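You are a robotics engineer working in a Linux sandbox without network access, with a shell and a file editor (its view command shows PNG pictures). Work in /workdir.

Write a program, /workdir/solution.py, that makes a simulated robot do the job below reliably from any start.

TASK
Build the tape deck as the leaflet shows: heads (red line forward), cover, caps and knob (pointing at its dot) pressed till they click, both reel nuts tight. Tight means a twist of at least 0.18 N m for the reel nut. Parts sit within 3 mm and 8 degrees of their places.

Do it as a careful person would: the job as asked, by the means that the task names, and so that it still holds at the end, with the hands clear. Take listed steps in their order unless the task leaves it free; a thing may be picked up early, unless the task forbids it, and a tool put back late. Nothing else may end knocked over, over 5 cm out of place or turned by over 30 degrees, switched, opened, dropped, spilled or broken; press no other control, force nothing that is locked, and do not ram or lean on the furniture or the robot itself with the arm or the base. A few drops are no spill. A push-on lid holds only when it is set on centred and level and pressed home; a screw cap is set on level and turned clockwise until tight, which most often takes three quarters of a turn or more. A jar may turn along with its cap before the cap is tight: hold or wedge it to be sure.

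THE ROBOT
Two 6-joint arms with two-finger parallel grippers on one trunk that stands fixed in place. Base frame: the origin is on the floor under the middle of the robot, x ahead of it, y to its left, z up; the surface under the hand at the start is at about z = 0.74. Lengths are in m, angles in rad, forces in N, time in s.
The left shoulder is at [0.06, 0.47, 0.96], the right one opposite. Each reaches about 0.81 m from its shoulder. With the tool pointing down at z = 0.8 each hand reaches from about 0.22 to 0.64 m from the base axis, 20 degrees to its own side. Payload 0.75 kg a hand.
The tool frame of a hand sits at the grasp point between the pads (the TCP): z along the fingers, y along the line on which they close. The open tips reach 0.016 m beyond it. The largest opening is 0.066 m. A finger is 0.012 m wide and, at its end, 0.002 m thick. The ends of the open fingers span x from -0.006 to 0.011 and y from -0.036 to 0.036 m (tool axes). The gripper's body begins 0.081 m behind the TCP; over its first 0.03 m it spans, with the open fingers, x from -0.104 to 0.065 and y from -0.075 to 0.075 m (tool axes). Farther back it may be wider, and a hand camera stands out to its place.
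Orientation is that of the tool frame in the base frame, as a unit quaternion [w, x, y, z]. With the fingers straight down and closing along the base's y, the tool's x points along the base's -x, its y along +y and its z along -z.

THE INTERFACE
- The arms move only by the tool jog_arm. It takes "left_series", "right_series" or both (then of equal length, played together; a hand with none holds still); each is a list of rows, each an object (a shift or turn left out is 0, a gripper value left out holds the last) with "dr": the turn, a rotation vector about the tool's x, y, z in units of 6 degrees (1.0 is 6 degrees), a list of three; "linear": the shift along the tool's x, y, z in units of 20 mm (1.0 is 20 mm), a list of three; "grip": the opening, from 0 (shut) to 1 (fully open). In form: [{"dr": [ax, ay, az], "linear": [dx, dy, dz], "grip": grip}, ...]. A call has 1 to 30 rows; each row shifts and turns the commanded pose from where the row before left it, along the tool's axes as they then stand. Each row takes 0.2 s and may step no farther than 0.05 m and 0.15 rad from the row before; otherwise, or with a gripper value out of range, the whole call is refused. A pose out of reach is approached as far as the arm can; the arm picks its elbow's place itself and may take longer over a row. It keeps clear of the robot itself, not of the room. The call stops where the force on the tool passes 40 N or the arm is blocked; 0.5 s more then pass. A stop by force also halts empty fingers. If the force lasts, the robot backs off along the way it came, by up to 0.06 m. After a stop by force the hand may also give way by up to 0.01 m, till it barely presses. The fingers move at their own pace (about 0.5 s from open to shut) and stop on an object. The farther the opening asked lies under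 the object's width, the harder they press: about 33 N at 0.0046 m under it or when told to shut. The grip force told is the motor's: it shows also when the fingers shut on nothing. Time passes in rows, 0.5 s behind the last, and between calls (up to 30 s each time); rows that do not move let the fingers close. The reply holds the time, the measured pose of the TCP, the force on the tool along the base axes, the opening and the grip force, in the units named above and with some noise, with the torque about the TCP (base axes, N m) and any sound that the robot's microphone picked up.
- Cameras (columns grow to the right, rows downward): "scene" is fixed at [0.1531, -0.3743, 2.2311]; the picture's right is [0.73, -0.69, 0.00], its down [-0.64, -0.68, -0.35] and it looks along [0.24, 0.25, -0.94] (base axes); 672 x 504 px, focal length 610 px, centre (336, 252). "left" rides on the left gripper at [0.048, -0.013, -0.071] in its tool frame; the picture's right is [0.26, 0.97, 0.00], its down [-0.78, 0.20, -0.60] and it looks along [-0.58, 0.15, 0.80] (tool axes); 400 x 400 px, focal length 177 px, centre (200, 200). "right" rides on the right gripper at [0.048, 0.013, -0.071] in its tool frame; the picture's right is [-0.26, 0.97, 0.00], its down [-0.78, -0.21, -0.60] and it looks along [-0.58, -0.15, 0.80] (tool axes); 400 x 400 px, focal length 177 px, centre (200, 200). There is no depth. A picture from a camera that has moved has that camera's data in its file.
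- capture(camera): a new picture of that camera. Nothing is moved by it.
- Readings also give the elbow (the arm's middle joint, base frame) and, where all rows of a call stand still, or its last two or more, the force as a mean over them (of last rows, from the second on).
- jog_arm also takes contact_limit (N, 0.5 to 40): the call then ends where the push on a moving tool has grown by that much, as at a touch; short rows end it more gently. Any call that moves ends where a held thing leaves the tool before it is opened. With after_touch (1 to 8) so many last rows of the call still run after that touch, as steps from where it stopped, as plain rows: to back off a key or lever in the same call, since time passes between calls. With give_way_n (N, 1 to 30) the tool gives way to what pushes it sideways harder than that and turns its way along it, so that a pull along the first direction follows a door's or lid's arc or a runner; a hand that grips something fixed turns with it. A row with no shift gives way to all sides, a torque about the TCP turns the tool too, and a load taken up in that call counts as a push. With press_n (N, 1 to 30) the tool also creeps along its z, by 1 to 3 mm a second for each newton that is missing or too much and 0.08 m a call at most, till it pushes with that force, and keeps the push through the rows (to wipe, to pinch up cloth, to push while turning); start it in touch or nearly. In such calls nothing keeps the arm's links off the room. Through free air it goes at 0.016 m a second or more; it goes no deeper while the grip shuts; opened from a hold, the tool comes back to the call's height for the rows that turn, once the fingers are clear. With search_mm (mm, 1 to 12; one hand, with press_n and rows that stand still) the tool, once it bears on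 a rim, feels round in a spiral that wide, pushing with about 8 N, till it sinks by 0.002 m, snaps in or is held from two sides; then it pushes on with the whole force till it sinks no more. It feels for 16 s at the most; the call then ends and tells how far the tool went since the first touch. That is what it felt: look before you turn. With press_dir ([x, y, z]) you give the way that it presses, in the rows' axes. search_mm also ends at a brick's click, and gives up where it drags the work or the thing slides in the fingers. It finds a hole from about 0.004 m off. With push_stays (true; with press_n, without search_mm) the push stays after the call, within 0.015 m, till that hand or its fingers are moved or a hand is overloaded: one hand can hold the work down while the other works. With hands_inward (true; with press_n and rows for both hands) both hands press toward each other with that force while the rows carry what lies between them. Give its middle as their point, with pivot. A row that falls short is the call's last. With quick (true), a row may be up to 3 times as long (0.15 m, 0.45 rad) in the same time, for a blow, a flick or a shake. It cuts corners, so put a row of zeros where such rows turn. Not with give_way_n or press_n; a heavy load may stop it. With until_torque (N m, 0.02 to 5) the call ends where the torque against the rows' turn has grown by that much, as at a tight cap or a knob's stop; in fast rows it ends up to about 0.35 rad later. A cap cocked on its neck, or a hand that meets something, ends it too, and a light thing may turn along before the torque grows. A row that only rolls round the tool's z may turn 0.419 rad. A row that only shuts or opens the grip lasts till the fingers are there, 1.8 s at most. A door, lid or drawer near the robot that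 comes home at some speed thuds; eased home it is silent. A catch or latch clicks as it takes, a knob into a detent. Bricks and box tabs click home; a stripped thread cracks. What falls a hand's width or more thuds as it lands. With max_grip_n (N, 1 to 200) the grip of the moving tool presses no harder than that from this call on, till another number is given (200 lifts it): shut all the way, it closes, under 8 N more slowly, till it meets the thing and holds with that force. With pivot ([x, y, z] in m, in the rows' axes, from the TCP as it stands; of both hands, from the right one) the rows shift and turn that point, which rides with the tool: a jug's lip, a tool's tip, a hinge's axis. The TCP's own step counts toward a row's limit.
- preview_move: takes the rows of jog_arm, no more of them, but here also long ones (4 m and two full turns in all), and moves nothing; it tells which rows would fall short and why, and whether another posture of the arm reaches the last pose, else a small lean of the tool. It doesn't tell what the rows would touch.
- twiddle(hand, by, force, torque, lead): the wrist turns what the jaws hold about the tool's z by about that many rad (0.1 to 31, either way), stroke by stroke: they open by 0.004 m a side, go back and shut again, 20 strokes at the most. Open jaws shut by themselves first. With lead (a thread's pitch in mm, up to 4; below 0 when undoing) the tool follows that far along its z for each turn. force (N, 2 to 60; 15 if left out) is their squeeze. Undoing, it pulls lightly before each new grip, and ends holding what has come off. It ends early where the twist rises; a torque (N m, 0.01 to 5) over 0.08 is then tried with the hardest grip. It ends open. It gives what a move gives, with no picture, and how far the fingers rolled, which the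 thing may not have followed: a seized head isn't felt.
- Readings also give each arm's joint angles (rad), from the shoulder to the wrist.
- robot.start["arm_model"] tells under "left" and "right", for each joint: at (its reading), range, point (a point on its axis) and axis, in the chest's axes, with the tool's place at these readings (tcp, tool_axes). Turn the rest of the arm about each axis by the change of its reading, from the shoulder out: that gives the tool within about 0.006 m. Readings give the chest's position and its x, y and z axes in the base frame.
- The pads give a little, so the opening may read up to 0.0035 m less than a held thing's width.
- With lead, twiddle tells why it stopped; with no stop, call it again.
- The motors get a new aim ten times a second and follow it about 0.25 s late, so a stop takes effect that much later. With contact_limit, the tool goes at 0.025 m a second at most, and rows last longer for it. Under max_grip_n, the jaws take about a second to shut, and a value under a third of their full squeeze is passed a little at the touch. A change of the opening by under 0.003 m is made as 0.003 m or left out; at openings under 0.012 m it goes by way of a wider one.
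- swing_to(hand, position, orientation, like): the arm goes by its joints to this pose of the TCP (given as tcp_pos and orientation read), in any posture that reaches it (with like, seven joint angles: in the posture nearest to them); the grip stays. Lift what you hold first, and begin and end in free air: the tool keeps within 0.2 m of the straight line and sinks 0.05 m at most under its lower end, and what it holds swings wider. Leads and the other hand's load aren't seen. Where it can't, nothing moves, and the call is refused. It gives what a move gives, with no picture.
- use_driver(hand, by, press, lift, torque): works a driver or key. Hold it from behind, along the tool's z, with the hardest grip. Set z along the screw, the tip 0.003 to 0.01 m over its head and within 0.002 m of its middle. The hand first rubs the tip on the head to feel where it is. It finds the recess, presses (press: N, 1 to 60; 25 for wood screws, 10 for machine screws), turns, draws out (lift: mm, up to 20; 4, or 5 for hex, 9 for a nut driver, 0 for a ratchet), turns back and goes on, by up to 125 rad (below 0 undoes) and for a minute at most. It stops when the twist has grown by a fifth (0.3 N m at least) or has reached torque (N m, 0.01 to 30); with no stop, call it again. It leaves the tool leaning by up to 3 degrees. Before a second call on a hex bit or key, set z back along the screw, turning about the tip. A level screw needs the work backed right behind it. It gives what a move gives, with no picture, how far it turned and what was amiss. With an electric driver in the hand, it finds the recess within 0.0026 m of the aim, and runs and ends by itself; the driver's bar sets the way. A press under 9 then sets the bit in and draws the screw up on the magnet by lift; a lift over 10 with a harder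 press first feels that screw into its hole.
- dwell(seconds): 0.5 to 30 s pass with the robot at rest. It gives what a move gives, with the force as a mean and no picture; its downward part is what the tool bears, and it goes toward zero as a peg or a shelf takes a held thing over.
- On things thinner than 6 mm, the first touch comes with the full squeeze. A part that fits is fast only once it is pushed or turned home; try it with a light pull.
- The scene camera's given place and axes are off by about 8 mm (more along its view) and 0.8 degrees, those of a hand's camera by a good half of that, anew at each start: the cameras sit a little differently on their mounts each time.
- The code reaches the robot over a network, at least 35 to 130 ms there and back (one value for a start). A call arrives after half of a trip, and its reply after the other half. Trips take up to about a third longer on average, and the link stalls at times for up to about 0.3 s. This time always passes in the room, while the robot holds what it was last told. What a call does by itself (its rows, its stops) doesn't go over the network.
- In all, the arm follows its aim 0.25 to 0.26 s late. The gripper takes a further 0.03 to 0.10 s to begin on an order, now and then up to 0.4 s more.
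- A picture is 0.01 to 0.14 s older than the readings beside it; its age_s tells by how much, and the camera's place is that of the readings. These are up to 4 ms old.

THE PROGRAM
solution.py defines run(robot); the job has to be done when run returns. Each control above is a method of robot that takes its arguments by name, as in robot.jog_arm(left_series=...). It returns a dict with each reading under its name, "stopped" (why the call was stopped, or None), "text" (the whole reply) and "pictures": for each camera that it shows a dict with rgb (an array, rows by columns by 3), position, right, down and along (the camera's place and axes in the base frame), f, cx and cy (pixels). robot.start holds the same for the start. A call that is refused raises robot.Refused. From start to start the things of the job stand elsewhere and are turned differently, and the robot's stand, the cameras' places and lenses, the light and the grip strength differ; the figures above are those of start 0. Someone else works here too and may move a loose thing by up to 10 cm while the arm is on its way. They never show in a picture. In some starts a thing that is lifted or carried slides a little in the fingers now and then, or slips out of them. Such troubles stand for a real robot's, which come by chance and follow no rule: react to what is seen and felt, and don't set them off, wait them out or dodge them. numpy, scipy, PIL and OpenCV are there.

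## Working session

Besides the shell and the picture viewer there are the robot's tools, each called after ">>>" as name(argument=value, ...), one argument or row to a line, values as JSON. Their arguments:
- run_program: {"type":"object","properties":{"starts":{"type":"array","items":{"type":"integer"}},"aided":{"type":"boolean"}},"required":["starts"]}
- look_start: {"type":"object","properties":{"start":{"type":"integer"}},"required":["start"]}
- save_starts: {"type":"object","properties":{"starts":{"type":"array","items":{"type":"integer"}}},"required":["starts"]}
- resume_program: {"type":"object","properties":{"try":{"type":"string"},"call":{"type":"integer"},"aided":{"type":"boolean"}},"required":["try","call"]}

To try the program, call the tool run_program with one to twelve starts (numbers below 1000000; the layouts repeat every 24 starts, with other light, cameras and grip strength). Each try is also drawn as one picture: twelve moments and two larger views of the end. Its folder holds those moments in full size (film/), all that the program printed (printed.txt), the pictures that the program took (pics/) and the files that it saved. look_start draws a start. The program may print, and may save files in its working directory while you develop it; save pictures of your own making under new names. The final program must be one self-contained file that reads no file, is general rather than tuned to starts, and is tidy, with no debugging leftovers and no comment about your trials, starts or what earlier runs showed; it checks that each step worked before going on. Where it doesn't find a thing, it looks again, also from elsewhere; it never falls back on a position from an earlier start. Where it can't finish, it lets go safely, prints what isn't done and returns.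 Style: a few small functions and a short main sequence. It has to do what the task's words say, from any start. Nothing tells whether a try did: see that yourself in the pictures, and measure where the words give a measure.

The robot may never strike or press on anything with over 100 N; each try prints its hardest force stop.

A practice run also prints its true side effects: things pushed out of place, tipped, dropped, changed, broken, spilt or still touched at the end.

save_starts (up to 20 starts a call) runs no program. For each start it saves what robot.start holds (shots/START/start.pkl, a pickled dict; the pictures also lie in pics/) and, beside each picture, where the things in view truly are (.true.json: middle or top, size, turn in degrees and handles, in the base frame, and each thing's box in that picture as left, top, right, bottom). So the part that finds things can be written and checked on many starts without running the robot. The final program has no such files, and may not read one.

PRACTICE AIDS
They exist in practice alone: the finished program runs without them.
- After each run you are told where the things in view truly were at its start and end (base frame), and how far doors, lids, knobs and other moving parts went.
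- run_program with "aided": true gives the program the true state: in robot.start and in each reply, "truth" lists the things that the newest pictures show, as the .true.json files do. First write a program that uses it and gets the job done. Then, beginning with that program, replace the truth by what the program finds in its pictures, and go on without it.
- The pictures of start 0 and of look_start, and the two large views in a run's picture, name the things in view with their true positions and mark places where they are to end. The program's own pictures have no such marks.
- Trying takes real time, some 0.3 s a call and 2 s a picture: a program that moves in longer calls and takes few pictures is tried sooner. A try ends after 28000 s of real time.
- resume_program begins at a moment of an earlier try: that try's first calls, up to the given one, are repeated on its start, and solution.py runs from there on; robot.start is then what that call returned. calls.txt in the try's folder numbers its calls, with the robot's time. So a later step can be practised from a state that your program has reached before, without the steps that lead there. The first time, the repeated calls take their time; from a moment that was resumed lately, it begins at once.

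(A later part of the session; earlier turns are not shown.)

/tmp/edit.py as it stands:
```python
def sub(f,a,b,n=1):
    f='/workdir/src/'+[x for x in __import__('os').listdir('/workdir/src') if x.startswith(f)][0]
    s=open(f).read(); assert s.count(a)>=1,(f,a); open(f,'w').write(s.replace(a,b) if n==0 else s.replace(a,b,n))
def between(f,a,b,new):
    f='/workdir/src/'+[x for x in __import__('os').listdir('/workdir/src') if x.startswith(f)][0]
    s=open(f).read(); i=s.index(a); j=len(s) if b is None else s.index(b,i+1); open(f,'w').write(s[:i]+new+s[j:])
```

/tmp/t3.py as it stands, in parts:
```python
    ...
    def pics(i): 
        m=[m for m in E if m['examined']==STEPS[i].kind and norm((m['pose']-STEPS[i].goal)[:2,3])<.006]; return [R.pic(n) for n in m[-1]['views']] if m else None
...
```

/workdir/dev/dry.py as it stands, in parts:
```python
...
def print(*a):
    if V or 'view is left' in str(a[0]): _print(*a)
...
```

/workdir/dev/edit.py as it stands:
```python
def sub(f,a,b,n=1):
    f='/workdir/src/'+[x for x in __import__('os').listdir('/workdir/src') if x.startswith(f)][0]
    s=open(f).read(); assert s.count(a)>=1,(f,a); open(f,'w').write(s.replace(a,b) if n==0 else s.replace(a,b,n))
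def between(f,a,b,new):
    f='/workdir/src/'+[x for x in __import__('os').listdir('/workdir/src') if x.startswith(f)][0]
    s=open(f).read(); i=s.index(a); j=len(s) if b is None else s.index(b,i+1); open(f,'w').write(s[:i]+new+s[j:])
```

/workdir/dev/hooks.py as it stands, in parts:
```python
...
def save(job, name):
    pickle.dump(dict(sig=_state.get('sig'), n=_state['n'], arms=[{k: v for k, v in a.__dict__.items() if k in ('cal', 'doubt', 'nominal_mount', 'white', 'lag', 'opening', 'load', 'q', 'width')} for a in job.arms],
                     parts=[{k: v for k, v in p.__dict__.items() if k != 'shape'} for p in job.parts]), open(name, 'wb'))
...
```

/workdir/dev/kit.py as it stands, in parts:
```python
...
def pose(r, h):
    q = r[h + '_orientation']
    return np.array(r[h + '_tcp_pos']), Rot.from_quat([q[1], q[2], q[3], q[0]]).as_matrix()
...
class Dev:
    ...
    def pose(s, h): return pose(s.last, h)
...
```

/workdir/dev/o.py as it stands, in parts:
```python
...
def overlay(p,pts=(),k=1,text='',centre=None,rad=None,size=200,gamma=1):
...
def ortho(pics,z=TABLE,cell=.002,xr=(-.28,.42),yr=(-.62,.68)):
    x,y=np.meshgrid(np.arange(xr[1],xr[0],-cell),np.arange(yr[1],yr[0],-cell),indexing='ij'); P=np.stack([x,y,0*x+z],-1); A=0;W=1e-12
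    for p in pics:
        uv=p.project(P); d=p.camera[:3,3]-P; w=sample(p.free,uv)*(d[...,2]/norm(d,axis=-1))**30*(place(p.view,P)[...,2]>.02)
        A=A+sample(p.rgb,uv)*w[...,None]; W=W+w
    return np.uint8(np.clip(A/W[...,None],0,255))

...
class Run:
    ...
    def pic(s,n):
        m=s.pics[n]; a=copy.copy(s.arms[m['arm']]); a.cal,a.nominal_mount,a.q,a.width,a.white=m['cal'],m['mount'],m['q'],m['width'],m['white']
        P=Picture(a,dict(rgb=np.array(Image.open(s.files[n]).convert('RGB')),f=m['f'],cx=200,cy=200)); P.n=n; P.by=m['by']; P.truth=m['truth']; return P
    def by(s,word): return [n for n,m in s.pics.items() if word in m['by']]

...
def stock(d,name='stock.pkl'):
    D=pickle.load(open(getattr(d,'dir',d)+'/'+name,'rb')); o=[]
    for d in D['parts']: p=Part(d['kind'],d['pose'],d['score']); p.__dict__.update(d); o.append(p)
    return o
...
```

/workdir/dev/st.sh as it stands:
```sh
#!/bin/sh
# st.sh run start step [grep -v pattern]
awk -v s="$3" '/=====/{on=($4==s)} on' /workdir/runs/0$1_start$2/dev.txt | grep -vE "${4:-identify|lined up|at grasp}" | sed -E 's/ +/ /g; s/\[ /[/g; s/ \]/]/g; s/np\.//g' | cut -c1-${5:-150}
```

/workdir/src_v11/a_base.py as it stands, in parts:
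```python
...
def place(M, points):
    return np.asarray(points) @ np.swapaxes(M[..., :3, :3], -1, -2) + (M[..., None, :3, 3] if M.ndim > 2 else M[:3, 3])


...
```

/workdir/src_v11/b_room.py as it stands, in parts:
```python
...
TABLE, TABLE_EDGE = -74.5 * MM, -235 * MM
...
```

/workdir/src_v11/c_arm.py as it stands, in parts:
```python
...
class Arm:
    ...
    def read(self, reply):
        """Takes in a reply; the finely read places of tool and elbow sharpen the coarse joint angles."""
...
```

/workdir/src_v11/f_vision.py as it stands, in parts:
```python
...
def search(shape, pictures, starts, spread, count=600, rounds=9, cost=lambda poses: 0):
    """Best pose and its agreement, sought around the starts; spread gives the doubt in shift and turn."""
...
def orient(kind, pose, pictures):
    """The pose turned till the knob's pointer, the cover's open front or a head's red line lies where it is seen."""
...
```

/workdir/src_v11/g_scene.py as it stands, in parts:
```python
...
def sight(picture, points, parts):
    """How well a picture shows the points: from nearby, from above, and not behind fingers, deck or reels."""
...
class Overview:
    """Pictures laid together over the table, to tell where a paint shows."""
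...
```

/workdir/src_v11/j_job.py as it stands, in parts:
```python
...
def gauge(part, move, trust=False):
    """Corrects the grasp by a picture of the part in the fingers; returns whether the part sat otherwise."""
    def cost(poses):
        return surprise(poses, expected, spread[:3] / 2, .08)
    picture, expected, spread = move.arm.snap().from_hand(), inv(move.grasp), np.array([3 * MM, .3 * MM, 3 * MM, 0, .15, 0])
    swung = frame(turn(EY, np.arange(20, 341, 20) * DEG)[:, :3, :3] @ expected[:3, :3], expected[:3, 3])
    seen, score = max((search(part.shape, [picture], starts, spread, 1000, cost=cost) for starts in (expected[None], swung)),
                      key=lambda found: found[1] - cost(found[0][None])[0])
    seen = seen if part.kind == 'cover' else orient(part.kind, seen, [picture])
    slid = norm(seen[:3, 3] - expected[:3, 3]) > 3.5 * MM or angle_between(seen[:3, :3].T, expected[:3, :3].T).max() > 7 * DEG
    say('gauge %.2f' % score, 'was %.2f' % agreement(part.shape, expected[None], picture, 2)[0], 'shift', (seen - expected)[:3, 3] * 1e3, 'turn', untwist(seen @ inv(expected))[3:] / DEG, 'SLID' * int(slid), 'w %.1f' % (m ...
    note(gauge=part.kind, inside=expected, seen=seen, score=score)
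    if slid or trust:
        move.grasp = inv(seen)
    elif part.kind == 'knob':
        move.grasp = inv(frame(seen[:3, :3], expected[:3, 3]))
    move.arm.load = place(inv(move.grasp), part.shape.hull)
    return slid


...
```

```bash
cd /workdir && cat src/f_vision.py; grep -n "def orient" -A28 src/g_scene.py; C=6 S=220 python3 dev/v.py 38 118:84,86,89,119,121,151
```

```text
# ---------------------------------------------------------------- finding a shape's pose in pictures

BLURS = (3.2, 1.5, 0)


def paint_map(picture, name):
    """How much each pixel looks like a paint, from 0 to 1."""
    r, g, b = np.moveaxis(picture.rgb / np.float32(picture.arm.white), -1, 0)
    red, blue = np.log((r + 12) / (g + 12)), np.log((b + 12) / (g + 12))
    purple, warm = red + blue, (red - blue) / 2
    return {'red': lambda: ramp(purple, .12, .45) * ramp(red, .1, .3) * ramp(r, 10, 40),
            'green': lambda: ramp(red, .1, -.1) * ramp(blue, -.04, -.16) * ramp(purple, -.15, -.35),
            'blue': lambda: ramp(warm, -.05, -.25) * ramp(blue, .1, .25),
            'teal': lambda: ramp(red, -.03, -.15) * ramp(abs(blue - .02), .25, .12) * ramp(purple, 0, -.1),
            'brass': lambda: np.maximum(ramp(purple, -.1, -.3) * ramp(red, -.2, -.08), .6 * ramp(g, 215, 240)),
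            'pine': lambda: ramp(purple, -.02, -.12) * ramp(warm, .04, .14) * ramp(g, 50, 90),
            'steel': lambda: ramp(abs(warm), .2, .1) * ramp(abs(purple - .03), .2, .1) * ramp(g, 25, 85),
            'white': lambda: ramp(abs(warm), .3, .15) * ramp(g / (cv2.GaussianBlur(g, (0, 0), 3) + 5), 1, 1.4),
            'black': lambda: ramp(abs(warm) + g / 1000, .28, .17) * ramp(abs(purple - .04), .3, .15) * ramp(g, 170, 80),
            'hole': lambda: ramp(g / (cv2.GaussianBlur(g, (0, 0), 3) + 5), .9, .4)}[name]()


def edge_map(rgb):
    """Direction (as a doubled angle) and sharpness of colour edges, near 1 on any clear edge."""
    r, g, b = np.moveaxis(cv2.GaussianBlur(rgb, (0, 0), .6), -1, 0)
    level = cv2.GaussianBlur(r + g + b, (0, 0), 2.5) + 60
    shares = np.stack([r - g, b - g], -1) / (r + g + b + 40)[..., None]
    slope = [cv2.Scharr(np.dstack([r + g + b, shares]), -1, *d, scale=1 / 32) for d in ((1, 0), (0, 1))]
    dx, dy = (np.dstack([s[..., 0] / level, 6 * s[..., 1:]]) for s in slope)
    doubled = np.dstack([(dy * dy - dx * dx).sum(2), -2 * (dx * dy).sum(2)])
    size = np.sqrt(np.hypot(doubled[..., 0], doubled[..., 1])) + 1e-6
    return doubled / (size * (cv2.dilate(size, np.ones((3, 3))) + .07))[..., None]


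def layer(picture, name, level):
    """A picture's map of edges or of one paint at a level of blur, in thousandths."""
    if (name, level) not in picture.layers:
        if BLURS[level]:
            gain = 1 + .45 * BLURS[level] if name == 'edges' else 1
            made = gain * cv2.GaussianBlur(np.float32(layer(picture, name, 2)), (0, 0), BLURS[level] * (1 if name == 'edges' else .6))
        elif name == 'edges':
            made = 1000 * edge_map(picture.rgb) * picture.free[..., None]
        else:
            made = 1000 * paint_map(picture, name) * picture.free
        picture.layers[name, level] = np.int16(made)
    return picture.layers[name, level]


def look_up(image, u, v):
    return cv2.remap(image, u, v, cv2.INTER_LINEAR)


def agreement(shape, poses, picture, level):
    """How well each pose of the shape explains the picture: about 1 where all fits, 0 where nothing is seen."""
    M = np.float32(picture.view @ poses)
    R, t = M[:, :3, :3], M[:, :3, 3:]
    eye = -(t * R).sum(1)
    focal, (cx, cy) = np.float32(picture.focal), np.float32(picture.centre)
    size = np.float32(shape.scale * focal / max(np.median(t[:, 2]), .03))

    def project(points):
        x, y, z = np.moveaxis((R.reshape(-1, 3) @ points.T).reshape(len(R), 3, -1) + t, 1, 0)
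        zoom = focal / np.maximum(z, .01)
        return x * zoom, y * zoom, zoom

    def facing(points, normals):
        return eye @ normals.T - (points * normals).sum(1)

    E = shape.edges
    u, v, zoom = project(E[:, :3])
    du, dv, dz = np.moveaxis((R.reshape(-1, 3) @ E[:, 3:6].T).reshape(len(R), 3, -1), 1, 0)
    du, dv = du - u * dz / focal, dv - v * dz / focal
    length = np.sqrt(du * du + dv * dv) + np.float32(1e-9)
    one, other = facing(E[:, :3], E[:, 6:9]) > 0, facing(E[:, :3], E[:, 9:12]) > 0
    found = look_up(layer(picture, 'edges', level), u + cx, v + cy)
    fits = (found[..., 0] * (du * du - dv * dv) + found[..., 1] * (2 * du * dv)) / (1000 * length)
    fits -= np.float32(.15) * length * look_up(picture.free, u + cx, v + cy)
    score = (fits * zoom * ((one ^ other) + (one & other) * E[:, 12])).sum(1) / (3.5 * size)
    middle = t[:, :2, 0] * focal / t[:, 2]
    across = np.sign((u - middle[:, :1]) * dv - (v - middle[:, 1:]) * du) * (.06 * size + 1) / length
    inside, outside = (look_up(layer(picture, shape.paint, level), u + cx + k * dv, v + cy - k * du) for k in (-across, across))
    seen = look_up(picture.free, u + cx + across * dv, v + cy - across * du)
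    score += ((inside - outside) * seen * length * zoom * (one ^ other)).sum(1) / (9000 * size)
    for paint, S in shape.spots.items():
        u, v, zoom = project(S[:, :3])
        area = np.maximum(facing(S[:, :3], S[:, 3:6]), 0) * zoom * zoom * zoom * (S[:, 6] / focal)
        if shape.mirror and paint in (shape.paint, 'hole'):
            view, up = unit(eye), np.float32(picture.up @ poses[:, :3, :3])
            area *= .2 + .8 * ramp(2 * (view @ S[:, 3:6].T) * (up @ S[:, 3:6].T) - (view * up).sum(1)[:, None], -.1, .3)
        shown = look_up(layer(picture, paint, level), u + cx, v + cy) / np.float32(1000) - S[:, 7]
        score += (shown * area * look_up(picture.free, u + cx, v + cy)).sum(1) / size ** 2 * (.4 if paint == shape.paint else 1)
    return score


def jitter(poses, noise):
    """Poses shifted and turned about their own origins, along the axes of the frame they are given in."""
    moved = poses.copy()
    moved[:, :3, :3] = Rotation.from_rotvec(noise[:, 3:]).as_matrix() @ poses[:, :3, :3]
    moved[:, :3, 3] += noise[:, :3]
    return moved


def surprise(poses, expected, shifts, angle):
    """What it costs poses to differ from the expected one, given the usual shifts along the axes and the usual turn."""
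    moved = (poses[:, :3, 3] - expected[:3, 3]) / shifts
    turned = norm(poses[:, :3, :3] - expected[:3, :3], axis=(1, 2)) / (2 ** .5 * angle)
    return .05 * (np.log1p(moved ** 2).sum(1) + np.log1p(turned ** 2))


def search(shape, pictures, starts, spread, count=600, rounds=9, cost=lambda poses: 0):
    """Best pose and its agreement, sought around the starts; spread gives the doubt in shift and turn."""
    spread = np.array(spread, float)
    pixel = np.mean([norm(p.camera[:3, 3] - starts[0, :3, 3]) / p.focal for p in pictures])
    one_pixel = np.repeat([pixel, pixel / (.6 * shape.scale)], 3)
    poses = starts[np.arange(count) % len(starts)]
    poses, kept = jitter(poses, RANDOM.normal(size=(count, 6)) * spread), poses[:0]
    few = max(count // 4, 60)
    for step in np.geomspace(max(2.5, .03 * shape.scale / pixel), .12, rounds):
        level = 0 if step > 2 else 1 if step > .8 else 2
        poses = np.r_[kept, poses]
        score = np.mean([agreement(shape, poses, p, level) for p in pictures], 0)
        order = np.argsort(cost(poses) - score)
        kept = poses[order[:max(3, int(few * min(step, 2.5) / 12))]]
        noise = RANDOM.normal(size=(few, 6)) * np.minimum(.6 * step * one_pixel, .5 * spread)
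        poses = jitter(kept[np.arange(few) % len(kept)], noise)
    return kept[0], score[order[0]]


def tones(picture, poses, lines, normal, mix):
    """A mix of the logarithms of red and green along lines on one face of each pose, and how well that face is seen."""
    uv = picture.project(place(poses, lines.reshape(-1, 3) * MM))
    tone = np.log(sample(picture.rgb, uv) / picture.arm.white + 25)[..., :2] @ mix
    facing = unit(place(inv(poses), [picture.camera[:3, 3]])[:, 0] - lines.mean((0, 1)) * MM) @ normal
    return tone.reshape(len(poses), len(lines), -1).mean(2), ramp(facing, .15, .45) * ramp(sample(picture.free, uv).mean(1), .6, 1)


def weighed(findings):
    return sum(value * weight for value, weight in findings) / np.maximum(sum(weight for _, weight in findings), 1)


def stripe_shown(pictures, poses, start, end, normal, mix, leeway):
    """By how much a line, sought a few half millimetres to either side, stands out from both of its sides."""
    lines = np.linspace(start, end, 8) + np.arange(-6 - leeway, 7 + leeway)[:, None, None] * EY / 2
    return weighed([(np.maximum(t[:, 6:-6] - np.maximum(t[:, :-12], t[:, 12:]), 0).max(1), weight)
                    for t, weight in (tones(p, poses, lines, normal, mix) for p in pictures)])


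def orient(kind, pose, pictures):
    """The pose turned till the knob's pointer, the cover's open front or a head's red line lies where it is seen."""
    if kind == 'knob':
        spins = turn(EZ, np.arange(360) * DEG)
        poses = pose @ np.r_[spins, turn(EX, np.pi) @ spins]
        shown = stripe_shown(pictures, poses, (3, 0, 9.3), (11, 0, 9.3), EZ, [0, .2], 2)
        shown = gaussian_filter1d(shown.reshape(2, -1), 5, mode='wrap').ravel()
    elif kind == 'cover':
        poses, face = pose @ turn(EZ, [0, np.pi]), np.stack(grid([-24], np.linspace(-45, 45, 12), np.linspace(-12, 9, 6)), -1)
        shown = weighed([(t[:, 0] - .05, weight) for t, weight in (tones(p, poses, face[None], -EX, [1, -1]) for p in pictures)])
    elif kind.endswith('head'):
        poses = pose @ turn(EZ, np.arange(4) * np.pi / 2)
        shown = (stripe_shown(pictures, poses, (-9.5, 0, 10), (-3, 0, 10), EZ, [.35, -.35], 6)
                 + stripe_shown(pictures, poses, (-11, 0, -6), (-11, 0, 8), -EX, [.35, -.35], 6))
    else:
        return pose
    say('orient', kind, shown.argmax(), '%.2f %.2f' % (shown.max(), shown[0]))
    return poses[shown.argmax()] if shown.max() - np.median(shown) > .05 else pose
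```

View /tmp/m.png

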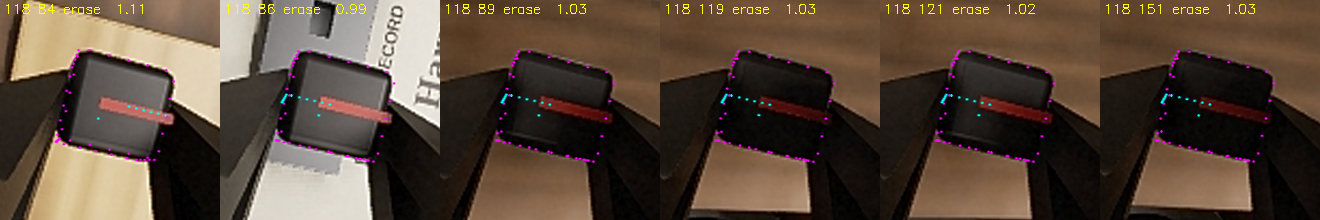

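```bash
cd /workdir && cat > /tmp/t.py <<'EOF'
import glob,re,collections,numpy as np
D=collections.defaultdict(list)
for f in sorted(glob.glob('runs/03[018]*/dev.txt')+glob.glob('runs/02[6-9]*/dev.txt')):
    L=open(f).read().split('\n')
    for i,l in enumerate(L[:-1]):
        m=re.search(r'orient (\w+ head) (\d) (\S+) (\S+)',l)
        if m:
            nxt=L[i+1].split()[2]
            D[m[1],nxt,m[2]=='0'].append((float(m[3]),float(m[4]),f[5:17],l.split()[0]))
for k in sorted(D):
    v=np.array([x[:2] for x in D[k]]); print(k,len(v),np.percentile(v[:,0],[0,10,50,90]).round(2), [x for x in D[k] if x[0]>.045 and '118' not in x[2]][:9] if not k[2] and k[1] in('gauge','examined') else '')
EOF
python3 /tmp/t.py | cut -c1-420
```

```text
('erase head', 'examined', False) 1 [0.17 0.17 0.17 0.17] [(0.17, 0.12, '038_start114', '138')]
('erase head', 'examined', True) 19 [0.34 0.35 0.44 0.51] 
('erase head', 'gauge', False) 66 [0.   0.   0.02 0.06] [(0.06, 0.0, '031_start104', '88'), (0.05, 0.0, '031_start96/', '111'), (0.06, 0.0, '031_start96/', '114'), (0.06, 0.0, '031_start96/', '146'), (0.06, 0.0, '031_start96/', '177'), (0.05, 0.0, '031_start96/', '208'), (0.05, 0.0, '031_start98/', '82'), (0.05, 0.0, '031_start98/', '84'), (0.06, 0.0, '038_start114', '85')]
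('erase head', 'gauge', True) 51 [0.   0.01 0.07 0.3 ] 
('erase head', 'identify', False) 16 [0.   0.   0.   0.02] 
('erase head', 'identify', True) 51 [0.   0.03 0.22 0.4 ] 
('erase head', 'inspected', True) 1 [1.34 1.34 1.34 1.34] 
('play head', 'examined', True) 21 [0.12 0.2  0.35 0.43] 
('play head', 'gauge', False) 43 [0.   0.   0.02 0.04] [(0.05, 0.0, '038_start107', '264'), (0.05, 0.0, '038_start114', '278')]
('play head', 'gauge', True) 34 [0.   0.   0.04 0.26] 
('play head', 'identify', False) 3 [0.   0.03 0.13 0.16] 
('play head', 'identify', True) 36 [0.01 0.05 0.18 0.44] 
('play head', 'inspected', False) 2 [0. 0. 0. 0.] 
('record head', 'examined', True) 33 [0.01 0.2  0.37 0.69] 
('record head', 'gauge', False) 44 [0.   0.   0.01 0.05] [(0.08, 0.0, '026_start84/', '45'), (0.05, 0.0, '026_start86/', '77'), (0.05, 0.01, '031_start106', '223'), (0.05, 0.01, '031_start106', '225'), (0.05, 0.03, '038_start119', '192')]
('record head', 'gauge', True) 64 [0.   0.01 0.13 0.66] 
('record head', 'identify', False) 13 [0.   0.   0.01 0.25] 
('record head', 'identify', True) 48 [0.   0.03 0.15 0.54] 
```

```bash
cd /workdir && python3 - <<'EOF'
exec(open('/workdir/dev/edit.py').read())
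sub('j_', "seen = seen if part.kind == 'cover' else orient(part.kind, seen, [picture])", "seen = orient(part.kind, seen, [picture]) if part.kind == 'knob' else seen")
EOF
dev/st.sh 38 114 7 "lined|hover|at grasp|orient" 210 | head -50; sed -n '/^=====/q;p' runs/038_start114/dev.txt | grep -iE "spacer" | head -12 | cut -c1-200; cat src/g_scene.py | sed -n 1,243p
```

```text
 474 1107 ===== 7 spacer
 493 1149 seek spacer 8 [-28 398 -54] 0.62 [-71 215 -54] 0.34 [102 317 -65] 0.31 [-35 217 -66] 0.26
 500 1168 identify spacer 0.19 []
 500 1168 inspected spacer [-28.98 398.17 -54.35] -> spacer [-24.35 393.47 -61.89] up [-0.03 0.94 0.35] score 0.19
 506 1181 identify spacer 0.24 []
 506 1181 inspected spacer [-71.71 215.16 -54.35] -> spacer [-79.9 215.96 -66.74] up [-0.44 0.9 0.05] score 0.24
 513 1200 identify spacer 0.33 []
 513 1200 inspected spacer [102.49 317.88 -65.73] -> spacer [110.22 307.45 -73.21] up [0.25 0.52 0.82] score 0.33
 519 1216 identify spacer 0.10 []
 519 1216 inspected spacer [-35.42 217.32 -66.35] -> spacer [-39.69 219.36 -66.35] up [0. 1. 0.] score 0.10
 562 1319 seek spacer 18 [288 449 -65] 0.37 [-122 214 -66] 0.35 [-106 -229 -64] 0.31 [180 202 -64] 0.24
 569 1343 identify spacer -0.06 []
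 569 1343 inspected spacer [288.13 449.76 -65.73] -> spacer [295.74 451.78 -66.35] up [0. 1. 0.] score -0.06
 576 1362 identify spacer 0.13 []
 576 1362 inspected spacer [-122.57 214.8 -66.35] -> spacer [-122.33 214.2 -66.35] up [0. 1. 0.] score 0.13
 583 1379 identify spacer 0.22 []
 583 1379 inspected spacer [-106.67 -229.02 -64.96] -> spacer [-95.24 -220.84 -66.35] up [0. 1. 0.] score 0.22
 590 1396 identify spacer -0.17 []
 590 1396 inspected spacer [180.62 202.9 -64.96] -> spacer [172.11 207.43 -66.35] up [0. 1. 0.] score -0.17
 632 1489 seek spacer 18 [-31 406 -64] 0.35 [-118 -357 -64] 0.32 [-86 658 -64] 0.28 [-160 55 -64] 0.23
 639 1511 identify spacer 0.36 []
 639 1511 inspected spacer [-31.88 406.63 -64.96] -> spacer [-24.63 394.46 -67.33] up [-0.96 -0.26 0.08] score 0.36
 646 1529 identify spacer 0.12 []
 646 1529 inspected spacer [-118.39 -357.24 -64.96] -> spacer [-119.73 -345.9 -62.15] up [-0.23 0.79 0.57] score 0.12
 653 1549 identify spacer -0.13 []
 653 1549 inspected spacer [-86.56 658.35 -64.96] -> spacer [-78.37 667.22 -66.35] up [0. 1. 0.] score -0.13
 662 1577 identify spacer -0.07 []
 662 1577 inspected spacer [-160.59 55.6 -64.96] -> spacer [-158.51 47.46 -66.35] up [0. 1. 0.] score -0.07
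 705 1668 seek spacer 18 [-56 -483 -65] 1.03 [-24 216 -54] 0.59 [-77 163 8] 0.24 [-24 393 -66] 0.23
 711 1684 identify spacer 0.35 [('reel nut', 0.26), ('cap', 0.39), ('pinch roller', 1.54)]
 711 1684 inspected spacer [-56.38 -483.94 -65.73] -> pinch roller [-54.66 -482.62 -67.5] up [0. 0. 1.] score 1.55
 719 1706 identify spacer 0.36 []
 719 1706 inspected spacer [-24.41 216.88 -54.35] -> spacer [-18.61 220.88 -66.23] up [0.42 0.9 -0.09] score 0.36
 725 1719 identify spacer 0.06 [('guide roller', 0.31)]
 725 1719 inspected spacer [-77.9 163.88 8.77] -> spacer [-71.58 157.26 8.15] up [0. 1. 0.] score 0.06
 731 1734 identify spacer 0.33 []
 731 1734 inspected spacer [-24.43 393.02 -66.35] -> spacer [-24.28 393.89 -68.25] up [-0.27 0.96 0.04] score 0.33
 748 1771 seek spacer 8 [-28 397 -54] 0.60 [-79 405 -52] 0.45 [-72 215 -54] 0.35 [-21 217 -66] 0.31
 755 1790 identify spacer 0.19 []
 755 1790 inspected spacer [-28.8 397.81 -54.35] -> spacer [-22.28 394.26 -67.28] up [0.11 0.77 0.62] score 0.19
 761 1803 identify spacer 0.13 []
 761 1803 inspected spacer [-79.88 405.47 -52.96] -> spacer [-83.47 395.33 -65.26] up [0.13 0.97 -0.21] score 0.13
 767 1816 identify spacer 0.23 []
 767 1816 inspected spacer [-72.47 215.5 -54.35] -> spacer [-80.95 215.86 -66.72] up [-0.67 0.74 0.06] score 0.23
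 773 1833 identify spacer 0.21 []
 773 1833 inspected spacer [-21.68 217.94 -66.35] -> spacer [-19. 221.07 -66.35] up [0. 1. 0.] score 0.21
 817 1936 seek spacer 18 [-105 -220 -64] 0.39 [-122 214 -66] 0.39
 823 1950 identify spacer 0.25 []
 823 1950 inspected spacer [-105.74 -220.08 -64.96] -> spacer [-95.05 -221.46 -66.35] up [0. 1. 0.] score 0.25
 830 1968 identify spacer 0.28 []
 171   392 identify record head 1.34 [('spacer', 0.09), ('play head', 0.65)]
 203   462 identify record head 1.50 [('spacer', 0.2)]
 386   912 ===== 5 spacer
 392   925 identify spacer 1.03 []
 392   925 inspected spacer [-80.85 345.07 -57.5 ] -> spacer [-80.89 345.12 -57.5 ] up [0. 0. 1.] score 1.03
 394   933 hover spacer score 1.07 moved [-0.47  0.33  0.  ]
 417   976 examined spacer [ 1.08 -0.8   0.71  0.    0.    0.  ] score 0.85
 417   976 ===== 6 spacer
 423   989 identify spacer 1.00 [('cap', 0.37)]
 423   989 inspected spacer [-56.84 484.04 -69.5 ] -> spacer [-56.21 483.88 -69.5 ] up [0. 0. 1.] score 1.00
 425   994 hover spacer score 1.14 moved [-0.41  0.08  0.  ]
 449  1040 identify spacer 1.13 [('cap', 0.53)]


# ---------------------------------------------------------------- the things on the table

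COUNTS = {'spacer': 3, 'cap': 3, 'guide roller': 2, 'reel table': 2, 'reel nut': 2}
TRAYS, REELS = ('left tray', 'right tray'), ('full reel', 'empty reel')
FIXTURES, LARGE = TRAYS + ('leaflet', 'stand', 'spindle'), REELS + ('cover', 'reel table')
SMALL = tuple(kind for kind in SHAPES if kind not in FIXTURES + LARGE)
ONE_WAY_UP = ('cap', 'reel nut')
PEGS = {'left tray': [(-29, 72), (-29, 27), (-29, -17)], 'right tray': [(30, 80), (30, 28), (30, -26)]}
TRAY, STAND = TABLE + 12 * MM, TABLE + 36 * MM
YAWS = turn(EZ, np.arange(36) * 10 * DEG)
LIKELY, SURE = .45, .5      # agreement of a part with pictures from afar and from close by
UNSEEN = [block((-300, 300), (-700, 700), 0)] + [block((200 + 25 * i, 600), (-330, 330), -25 + 45 * i) for i in range(6)]


def over_deck(points, margin=0.):
    return (abs(points[..., :2]) < PLATE + margin).all(-1)


class Part:
    def __init__(self, kind, pose, score=1.):
        self.kind, self.shape, self.pose, self.score = kind, SHAPES[kind], pose, score
        self.checked = self.fitted = False

    @property
    def middle(self):
        return self.pose[:3, 3]

    def top(self):
        return place(self.pose, self.shape.hull)[:, 2].max()

    def merit(self):
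        """Of two parts seen in one place, the one that explains more."""
        return (self.score - .2) * self.shape.scale ** .5

    def outlines(self):
        """Point sets that stand for the part in a Room."""
        if self.kind == 'leaflet':
            return [place(self.pose, box_points((x, x + 50), (-220, 220), (0, 10), 1000)) for x in range(-160, 140, 50)]
        if self.kind in TRAYS:
            return [place(self.pose, P) for P in [self.shape.hull] + [disc(*peg, 3, 12) for peg in PEGS[self.kind]]]
        if self.on_stand():
            return self.stand().outlines()
        return [place(self.pose, P) for P in np.split(self.shape.hull, [8] if self.kind.endswith('head') else [])]

    def on_stand(self):
        return self.kind in REELS and STAND < self.middle[2] < STAND + .012

    def stand(self):
        return Part('stand', shift(*self.middle[:2], (TABLE + STAND) / 2))

    def covers(self, points, margin=0.):
        """Whether points lie within the part's outline."""
        local = abs(place(inv(self.pose), points))
        if self.shape.is_round:
            local[..., 0], local[..., 1] = norm(local[..., :2], axis=-1), 0
        return (local < self.shape.size / 2 + margin).all(-1)

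    def overlaps(self, other):
        return ((self.kind in FIXTURES) == (other.kind in FIXTURES)
                and (self.covers(other.middle, 3 * MM) or other.covers(self.middle, 3 * MM)))


def missing(parts, kinds=LARGE + SMALL):
    return [kind for kind in kinds if sum(p.kind == kind for p in parts) < COUNTS.get(kind, 1)]


def room_of(parts, more=(), edge=TABLE_EDGE):
    roofs = [(p.middle.tolist(), 64 * MM, 6.5 * MM) for p in parts if p.on_stand()]
    return Room(DECK + [points for p in parts for points in p.outlines()] + list(more), roofs, edge)


def lying(shape, R):
    """The shape turned by R, with its lowest point at height zero."""
    return shift(z=-place(R, shape.hull)[:, 2].min()) @ R


def rests(kind):
    """The ways in which a kind of thing lies on a level surface."""
    shape, upright, flipped, side = SHAPES[kind], np.eye(4), turn(EX, np.pi), turn(EX, np.pi / 2)
    if kind == 'leaflet':
        return [lying(shape, turn(EY, -60 * DEG))]
    if kind in FIXTURES + REELS + ('cover',):
        return [lying(shape, upright)]
    if kind.endswith('head'):
        return [shift(z=10 * MM)] + [lying(shape, R) for R in (upright, flipped, *(side @ YAWS[::9]))]
    if kind == 'knob':
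        return [lying(shape, R) for R in (upright, flipped, *(side @ YAWS[::9]))]
    return [lying(shape, R) for R in ((upright, flipped, side) if kind in ONE_WAY_UP else (upright, side))]


def leanings(kind):
    """Ways in which a small round part may lean on something."""
    tilts = (20, 35, 55) if kind in SMALL and SHAPES[kind].is_round else ()
    return [lying(SHAPES[kind], turn(EX, tilt * DEG)) for tilt in tilts]


def all_ways(kind):
    return rests(kind) + leanings(kind)


def floors(kind, spot, parts):
    """Heights of what a thing at that spot may lie on."""
    if kind in FIXTURES:
        return [TABLE]
    lowest = [0.] if over_deck(spot, .005) else [STAND, TABLE] if kind in REELS else [TABLE]
    return lowest + [p.top() for p in parts if p.kind in TRAYS + LARGE and p.covers(np.r_[spot[:2], p.middle[2]], .015)]


def resting_starts(kind, spot, parts, ways):
    """For each of some ways to lie at a spot, poses to start a search from; only a tray has holes for plugs."""
    yaws = YAWS[np.arange(-2, 3)] if kind in FIXTURES else YAWS
    return [shift(*spot[:2], z) @ yaws @ way for z in floors(kind, spot, parts) for way in ways
            if abs(z - TRAY) < MM or place(way, SHAPES[kind].hull)[:, 2].min() > -MM]


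def sight(picture, points, parts):
    """How well a picture shows the points: from nearby, from above, and not behind fingers, deck or reels."""
    ray = picture.camera[:3, 3] - points

    def at_height(z):
        return points + ray * (z - points[..., 2:]) / ray[..., 2:]
    hidden = over_deck(at_height(0), .004) & (points[..., 2] < 0)
    for reel in (p for p in parts if p.on_stand()):
        hidden |= reel.covers(at_height(reel.middle[2])) & (points[..., 2] < STAND)
    steep = np.maximum(ray[..., 2], 0) / norm(ray, axis=-1)
    return sample(picture.free, picture.project(points)) * ~hidden * steep ** 4 / (ray * ray).sum(-1)


def best_views(pictures, point, parts, count=4):
    worth = np.array([sight(p, point[None], parts)[0] for p in pictures])
    return [pictures[i] for i in np.argsort(-worth)[:count] if worth[i] > .08 * worth.max()]


class Overview:
    """Pictures laid together over the table, to tell where a paint shows."""
    CELL = 3 * MM

    def __init__(self, pictures, parts, deck_too):
        self.pictures, self.parts, self.looks = pictures, parts, {}
        x, y = np.meshgrid(np.arange(-.27, .4, self.CELL), np.arange(-.7, .76, self.CELL), indexing='ij')
        self.points = np.stack([x, y, 0 * x], -1)
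        self.points[..., 2] = np.where(over_deck(self.points, .004), 0, TABLE)
        self.allowed = (x > TABLE_EDGE + .005) & (deck_too | (self.points[..., 2] < 0))
        for leaflet in (p for p in parts if p.kind == 'leaflet'):
            local = place(inv(leaflet.pose), self.points)
            self.allowed &= (local[..., 2] > .03) | (abs(local[..., 1]) > .33)

    def evidence(self, paint, height):
        if height not in self.looks:
            points = self.points + height * EZ
            self.looks[height] = [(np.float32(p.project(points)), np.float32(sight(p, points, self.parts) * self.allowed))
                                  for p in self.pictures]
        shown = sum(sample(layer(p, paint, 2), uv) * worth for p, (uv, worth) in zip(self.pictures, self.looks[height]))
        return shown / (1000 * sum(worth for _, worth in self.looks[height]) + 500)

    def patches(self, paint, size, heights, count):
        """The spots that look most like a patch of that paint and size."""
        maps, size = [self.evidence(paint, h) for h in heights], size / self.CELL
        blobs = np.max([cv2.GaussianBlur(m, (0, 0), .3 * size) - cv2.GaussianBlur(m, (0, 0), .6 * size) for m in maps], 0)
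        peaks = np.argwhere((blobs == cv2.dilate(blobs, np.ones((int(size * .6) * 2 + 1,) * 2))) & (blobs > .04))
        return [self.points[i] + heights[0] * EZ for i in sorted(map(tuple, peaks), key=lambda i: -blobs[i])[:count]]

    def candidates(self, kind):
        shape = SHAPES[kind]
        if kind not in SMALL:
            return self.patches(shape.paint, shape.scale, (.048, .024) if kind in REELS else (.024,), 5)
        spots = []
        for paint in {'black': ('black', 'steel', 'brass'), 'steel': ('steel', 'black')}.get(shape.paint, [shape.paint]):
            for new in self.patches(paint, .02, (.012, .024), 14 if paint == shape.paint else 10):
                if all(norm(new - old) > .01 for old in spots):
                    spots.append(new)
        return spots

    def sightings(self, kind, ways):
        """Likely places of a kind of thing that lies in one of these ways, as parts, the best first."""
        spots = [s for s in self.candidates(kind) if not any(p.covers(s) for p in self.parts if p.kind not in FIXTURES)]
        found, distinct = [guess(kind, best_views(self.pictures, s, self.parts), s, self.parts, ways) for s in spots], []
        for part in sorted(filter(None, found), key=lambda part: -part.score):
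            if part.middle[0] > TABLE_EDGE + .005 and not any(part.overlaps(p) for p in self.parts + distinct):
                distinct.append(part)
        return distinct


def guess(kind, pictures, spot, parts, ways):
    """A part of that kind near the spot, if the pictures allow for one."""
    if pictures:
        starts, doubt = np.concatenate(resting_starts(kind, spot, parts, ways)), .002 + .1 * SHAPES[kind].scale
        pose, score = search(SHAPES[kind], pictures[:2], starts, [doubt, doubt, 0, 0, 0, .1], max(400, 4 * len(starts)), 4)
        if score > .5 * LIKELY:
            starts[:, :2, 3] = pose[:2, 3]
            return Part(kind, *search(SHAPES[kind], pictures, starts, [doubt / 2, doubt / 2, 0, 0, 0, .1], 900))


def find_leaflet(pictures):
    views = best_views(pictures, np.array([.3, 0, 0]), [])
    starts = shift(.37, 0, TABLE) @ rests('leaflet')[0]
    return Part('leaflet', *search(SHAPES['leaflet'], views, starts[None], [.04, .07, 0, 0, 0, .25], 3000, 14))


def take_stock(pictures, parts):
    """Adds to the parts the things that the pictures show, the plainest kinds first."""
    for kinds, ways in ((TRAYS, rests), (LARGE, rests), (('reel nut', 'cap'), rests), (SMALL, rests), (SMALL, all_ways)):
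        overview = Overview(pictures, parts, False)
        found = [new for kind in missing(parts, kinds) for new in overview.sightings(kind, ways(kind))]
        for new in sorted(found, key=Part.merit, reverse=True):
            if new.score > LIKELY and missing(parts, [new.kind]) and not any(new.overlaps(p) for p in parts):
                parts.append(new)


def tilt(pose, other):
    """Angle between the ways up of two poses, as seen from the part."""
    return angle_between(pose[2, :3], other[2, :3])


def locate(kind, pictures, spot, parts):
    """A part near a spot: lying in one of its ways, or leaning if that fits clearly better."""
    def fits(ways, parts):
        found = [search(shape, pictures, starts, [4 * MM, 4 * MM, 0, 0, 0, .1], 700, 7) for starts in resting_starts(kind, spot, parts, ways)]
        return [pose for pose, _ in sorted(found, key=lambda f: -f[1])]
    shape = SHAPES[kind]
    poses = fits(rests(kind), parts)
    level = max((Part(kind, *search(shape, pictures, pose[None], [MM, MM, 0, 0, 0, .05], 300)) for pose in poses[:3]), key=Part.merit)
    starts = np.array(poses[:4])
    starts[:, :3, 3] = level.middle
    leaning = max((Part(kind, *search(shape, pictures, np.array(s), [2 * MM, 2 * MM, 2 * MM, a, a, a], 1800, 12))
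                   for s, a in ((starts, .4), (fits(leanings(kind), [])[:2], .1)) if len(s)), key=Part.merit)
    ground = room_of(parts).above(leaning.middle + circle(shape.size.max() / 2 + 2 * MM), 0)
    gain = .06 if np.ptp(ground) > 2 * MM else .2
    part = leaning if leaning.score > level.score + gain and tilt(leaning.pose, level.pose) > 9 * DEG else level
    part.pose = orient(kind, part.pose, pictures)
    return part


def identify(kind, pictures, spot, parts):
    """The part at a spot: of the expected kind, unless another kind explains the pictures clearly better."""
    part = locate(kind, pictures, spot, parts)
    others = missing([p for p in parts if p.fitted], SMALL) if kind in SMALL else []
    rivals = [guess(other, pictures, spot, parts, rests(other)) for other in others if other != kind]
    say('identify', kind, '%.2f' % part.score, [(r.kind, round(float(r.score), 2)) for r in rivals if r and r.overlaps(part)])
    rivals = [r for r in rivals if r and r.overlaps(part) and r.score > SURE and r.merit() > 1.15 * part.merit()]
    return locate(max(rivals, key=Part.merit).kind, pictures, spot, parts) if rivals else part
```

```bash
cd /workdir && export OMP_NUM_THREADS=1 OPENBLAS_NUM_THREADS=1; cat > /tmp/t.py <<'EOF'
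exec(open('/workdir/dev/o.py').read())
R=Run(38,114); parts=stock(R); print([(p.kind,np.int32(p.middle*1e3),round(float(p.score),2)) for p in parts if p.kind in('leaflet','spacer')]); lf=[p for p in parts if p.kind=='leaflet'][0]; print(lf.pose)
ns=[n for n in R.by('look<survey')]; pics=[R.pic(n) for n in ns]
spot=np.array([.252,.325,TABLE]); print(place(inv(lf.pose),spot))
o=Overview(pics,parts,False); im=ortho(pics,cell=.003,xr=(-.27,.4),yr=(-.7,.76))
al=o.allowed[::-1,::-1][:im.shape[0],:im.shape[1]]; im[:al.shape[0],:al.shape[1]][~al]//=2
ims=[cv2.resize(im,None,fx=1.6,fy=1.6)]
w=[sight(p,spot[None],parts)[0] for p in pics]; print(np.round(w,1))
row=[overlay(pics[i],text=ns[i],centre=spot,rad=.08,size=195) for i in np.argsort(w)[::-1][:4]]
row=np.hstack(row); W=max(row.shape[1],ims[0].shape[1]); pad=lambda a:np.pad(a,((0,0),(0,W-a.shape[1]),(0,0)))
Image.fromarray(np.vstack([pad(ims[0]),pad(row)])).save('/tmp/m.png')
EOF
python3 /tmp/t.py
```

```text
[('leaflet', array([366,  59,  54], dtype=int32), 0.23), ('spacer', array([-56, 484, -69], dtype=int32), 1.2), ('spacer', array([-80, 345, -57], dtype=int32), 1.08)]
[[ 0.488 -0.218 -0.845  0.366]
 [ 0.109  0.976 -0.189  0.059]
 [ 0.866  0.     0.5    0.054]
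 [ 0.     0.     0.     1.   ]]
[-0.139  0.284 -0.018]
[0.  0.  0.  0.  0.  0.  0.  2.7 0.  0.  0.  0.  5.4 7.2]
```

View /tmp/m.png

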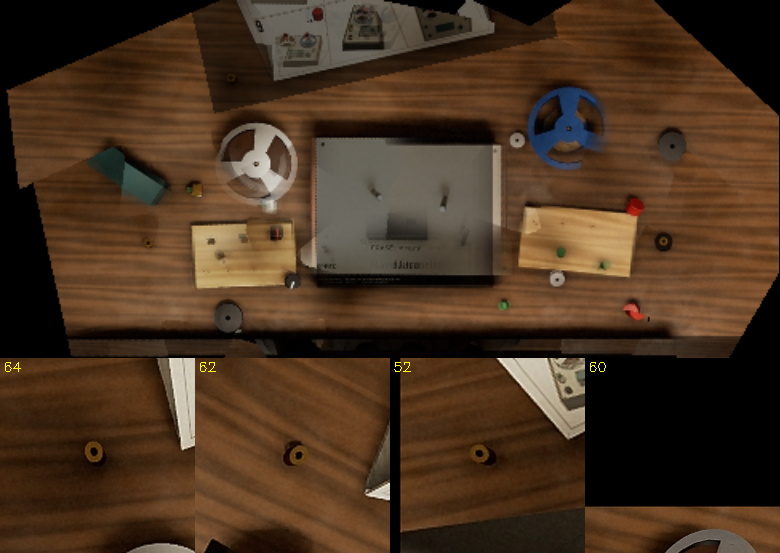

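```bash
cd /workdir && python3 - <<'EOF'
exec(open('/workdir/dev/edit.py').read())
sub('g_', '''        for leaflet in (p for p in parts if p.kind == 'leaflet'):
            local = place(inv(leaflet.pose), self.points)
            self.allowed &= (local[..., 2] > .03) | (abs(local[..., 1]) > .33)
''', '')
sub('g_', '''    steep = np.maximum(ray''', '''    for leaflet in (p for p in parts if p.kind == 'leaflet'):
        (_, aside, ahead), way = np.moveaxis(place(inv(leaflet.pose), points), -1, 0), ray @ leaflet.pose[:3, :3]
        hidden |= (ahead < .03) & (abs(aside + (.03 - ahead) * way[..., 1] / np.maximum(way[..., 2], .01)) < .25)
    steep = np.maximum(ray''')
sub('g_', 'not behind fingers, deck or reels.', 'not behind fingers, deck, reels or leaflet.')
EOF
cat dev/t_stock.py; (export OMP_NUM_THREADS=1 OPENBLAS_NUM_THREADS=1; python3 dev/t_stock.py 038 > /tmp/stock038.txt 2>&1 &) ; dev/st.sh 38 110 16 "hover|orient|identify" 200 | head -50
```

```text
exec(open('/workdir/dev/o.py').read())
def say(*a): pass
for a in sys.argv[1:]:
  for d in sorted(glob.glob('/workdir/runs/%s*'%a)):
    run,s=int(d.split('/')[-1][:3]),int(d.split('start')[-1]); R=Run(run,s)
    pics=[R.pic(n) for n in R.by('look<survey')]; old=stock(d); parts=[p for p in old if p.kind=='leaflet']
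    if not pics: continue
    take_stock(pics,parts)
    seen=[m for m in R.meta if 'inspected' in m and m['score']>.5]
    unconfirmed=[p for p in parts if p.kind not in FIXTURES and not any(m['inspected']==p.kind and norm(m['pose'][:2,3]-p.middle[:2])<.012 for m in seen)]
    print(s,'missing',missing(parts),'was',missing(old),'unconfirmed',['%s %s %.2f'%(p.kind,np.int32(p.middle*1e3),p.score) for p in unconfirmed],flush=True)
1043 2233 ===== 16 full reel
1050 2253 inspected full reel [103.06 319.89 -32.5] -> full reel [102.78 319.97 -32.5] up [0. 0. 1.] score 1.20
1050 2253 move left tool z [0.06 -0.9 -0.42] x [1. 0.07 -0.] way [-0.06 0.9 0.42] cost 1.5
1058 2273 at grasp, miss in tool [-1.08 0.03 -0.33 -3.21 -1.83 1.32]
1059 2274 gripped 16.3 of 18.8 miss in tool [-0.78 1.7 0.48 -12.39 1.73 -3.17]
1060 2276 next True [58. 80. 33.5] up [0. 0. 1.] tool z [-0. -1. -0.05] cost 0.0
1061 2278 PRINT Trouble with the full reel: it has slipped out of the fingers.
1061 2278 TROUBLE it has slipped out of the fingers
1065 2288 deck 0.99 [-0.15 -0.05 -0. -0. 0. -0.29]
1073 2308 inspected full reel [95.74 174.97 -68.5] -> full reel [90.99 175.08 -71.99] up [-0.54 -0.77 0.34] score 0.12
1079 2313 seek full reel 3
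1088 2332 seek full reel 4
1127 2416 seek full reel 18 [53 234 -68] 0.96
1136 2437 inspected full reel [53.63 234.8 -68.5] -> full reel [53.62 235.14 -68.5] up [0. 0. 1.] score 1.26
1142 2450 inspected full reel [53.62 235.14 -68.5] -> full reel [53.62 235.21 -68.5] up [0. 0. 1.] score 1.25
1142 2450 move left tool z [0.03 -0.17 -0.98] x [0.19 -0.97 0.17] way [0. 0. 1.] cost 1.0
1151 2470 at grasp, miss in tool [1.22 -0.44 -1.2 0.32 2.51 -0.69]
1154 2474 gripped 40.0 of 42.0 miss in tool [0.62 -1.99 -1.35 6.15 5.96 2.9]
1156 2476 gauge 0.97 was 0.54 shift [1.17 0.03 -0.28] turn [0. -0.35 0.] w 40.0
1156 2476 next True [58. 80. 22.] up [0. 0. 1.] tool z [-0.06 -0.16 -0.98] cost 0.1
1157 2479 PRINT Trouble with the full reel: it has slipped out of the fingers.
1157 2479 TROUBLE it has slipped out of the fingers
1161 2490 deck 0.99 [-0.5 -0.47 -0. -0. 0. -0.33]
1168 2503 examined full reel [-0.12 1.3 18.04 0. 0. 23.15] score 0.01
1171 2514 deck 0.99 [-0.27 -0.45 -0. -0. 0. -0.69]
1178 2530 inspected full reel [71.17 92.78 6.] -> full reel [67.55 108.96 4.93] up [-0.16 -0.15 0.98] score 0.12
1184 2540 seek full reel 3
1193 2560 seek full reel 4
1234 2647 seek full reel 18
1272 2714 seek full reel 18
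1311 2782 seek full reel 18
1319 2796 seek full reel 4
1359 2884 seek full reel 18
1397 2950 seek full reel 18
1436 3018 seek full reel 18 [75 -94 22] 0.24
1442 3032 inspected full reel [75.59 -94.37 22.22] -> full reel [74.39 -102.2 6.] up [0. 0. 1.] score 0.10
1451 3052 seek full reel 4
1490 3137 seek full reel 18
1528 3202 seek full reel 18
1567 3272 seek full reel 18
1575 3286 seek full reel 4
1614 3373 seek full reel 18
1649 3436 FAILED dev time limit
```

```bash
cd /workdir; cat /tmp/stock038.txt | tail -40; ls; wc -l src/*.py
```

```text
107 missing [] was [] unconfirmed ['pinch roller [161 277 -58] 0.63']
__pycache__
build.sh
dev
pics
runs
shots
solution.py
src
src_v10
src_v11
src_v6
src_v7
src_v8
src_v9
start0
   128 src/a_base.py
    89 src/b_room.py
   228 src/c_arm.py
   156 src/d_calib.py
   137 src/e_kinds.py
   167 src/f_vision.py
   243 src/g_scene.py
   321 src/h_plan.py
    30 src/i_steps.py
   609 src/j_job.py
  2108 total
```

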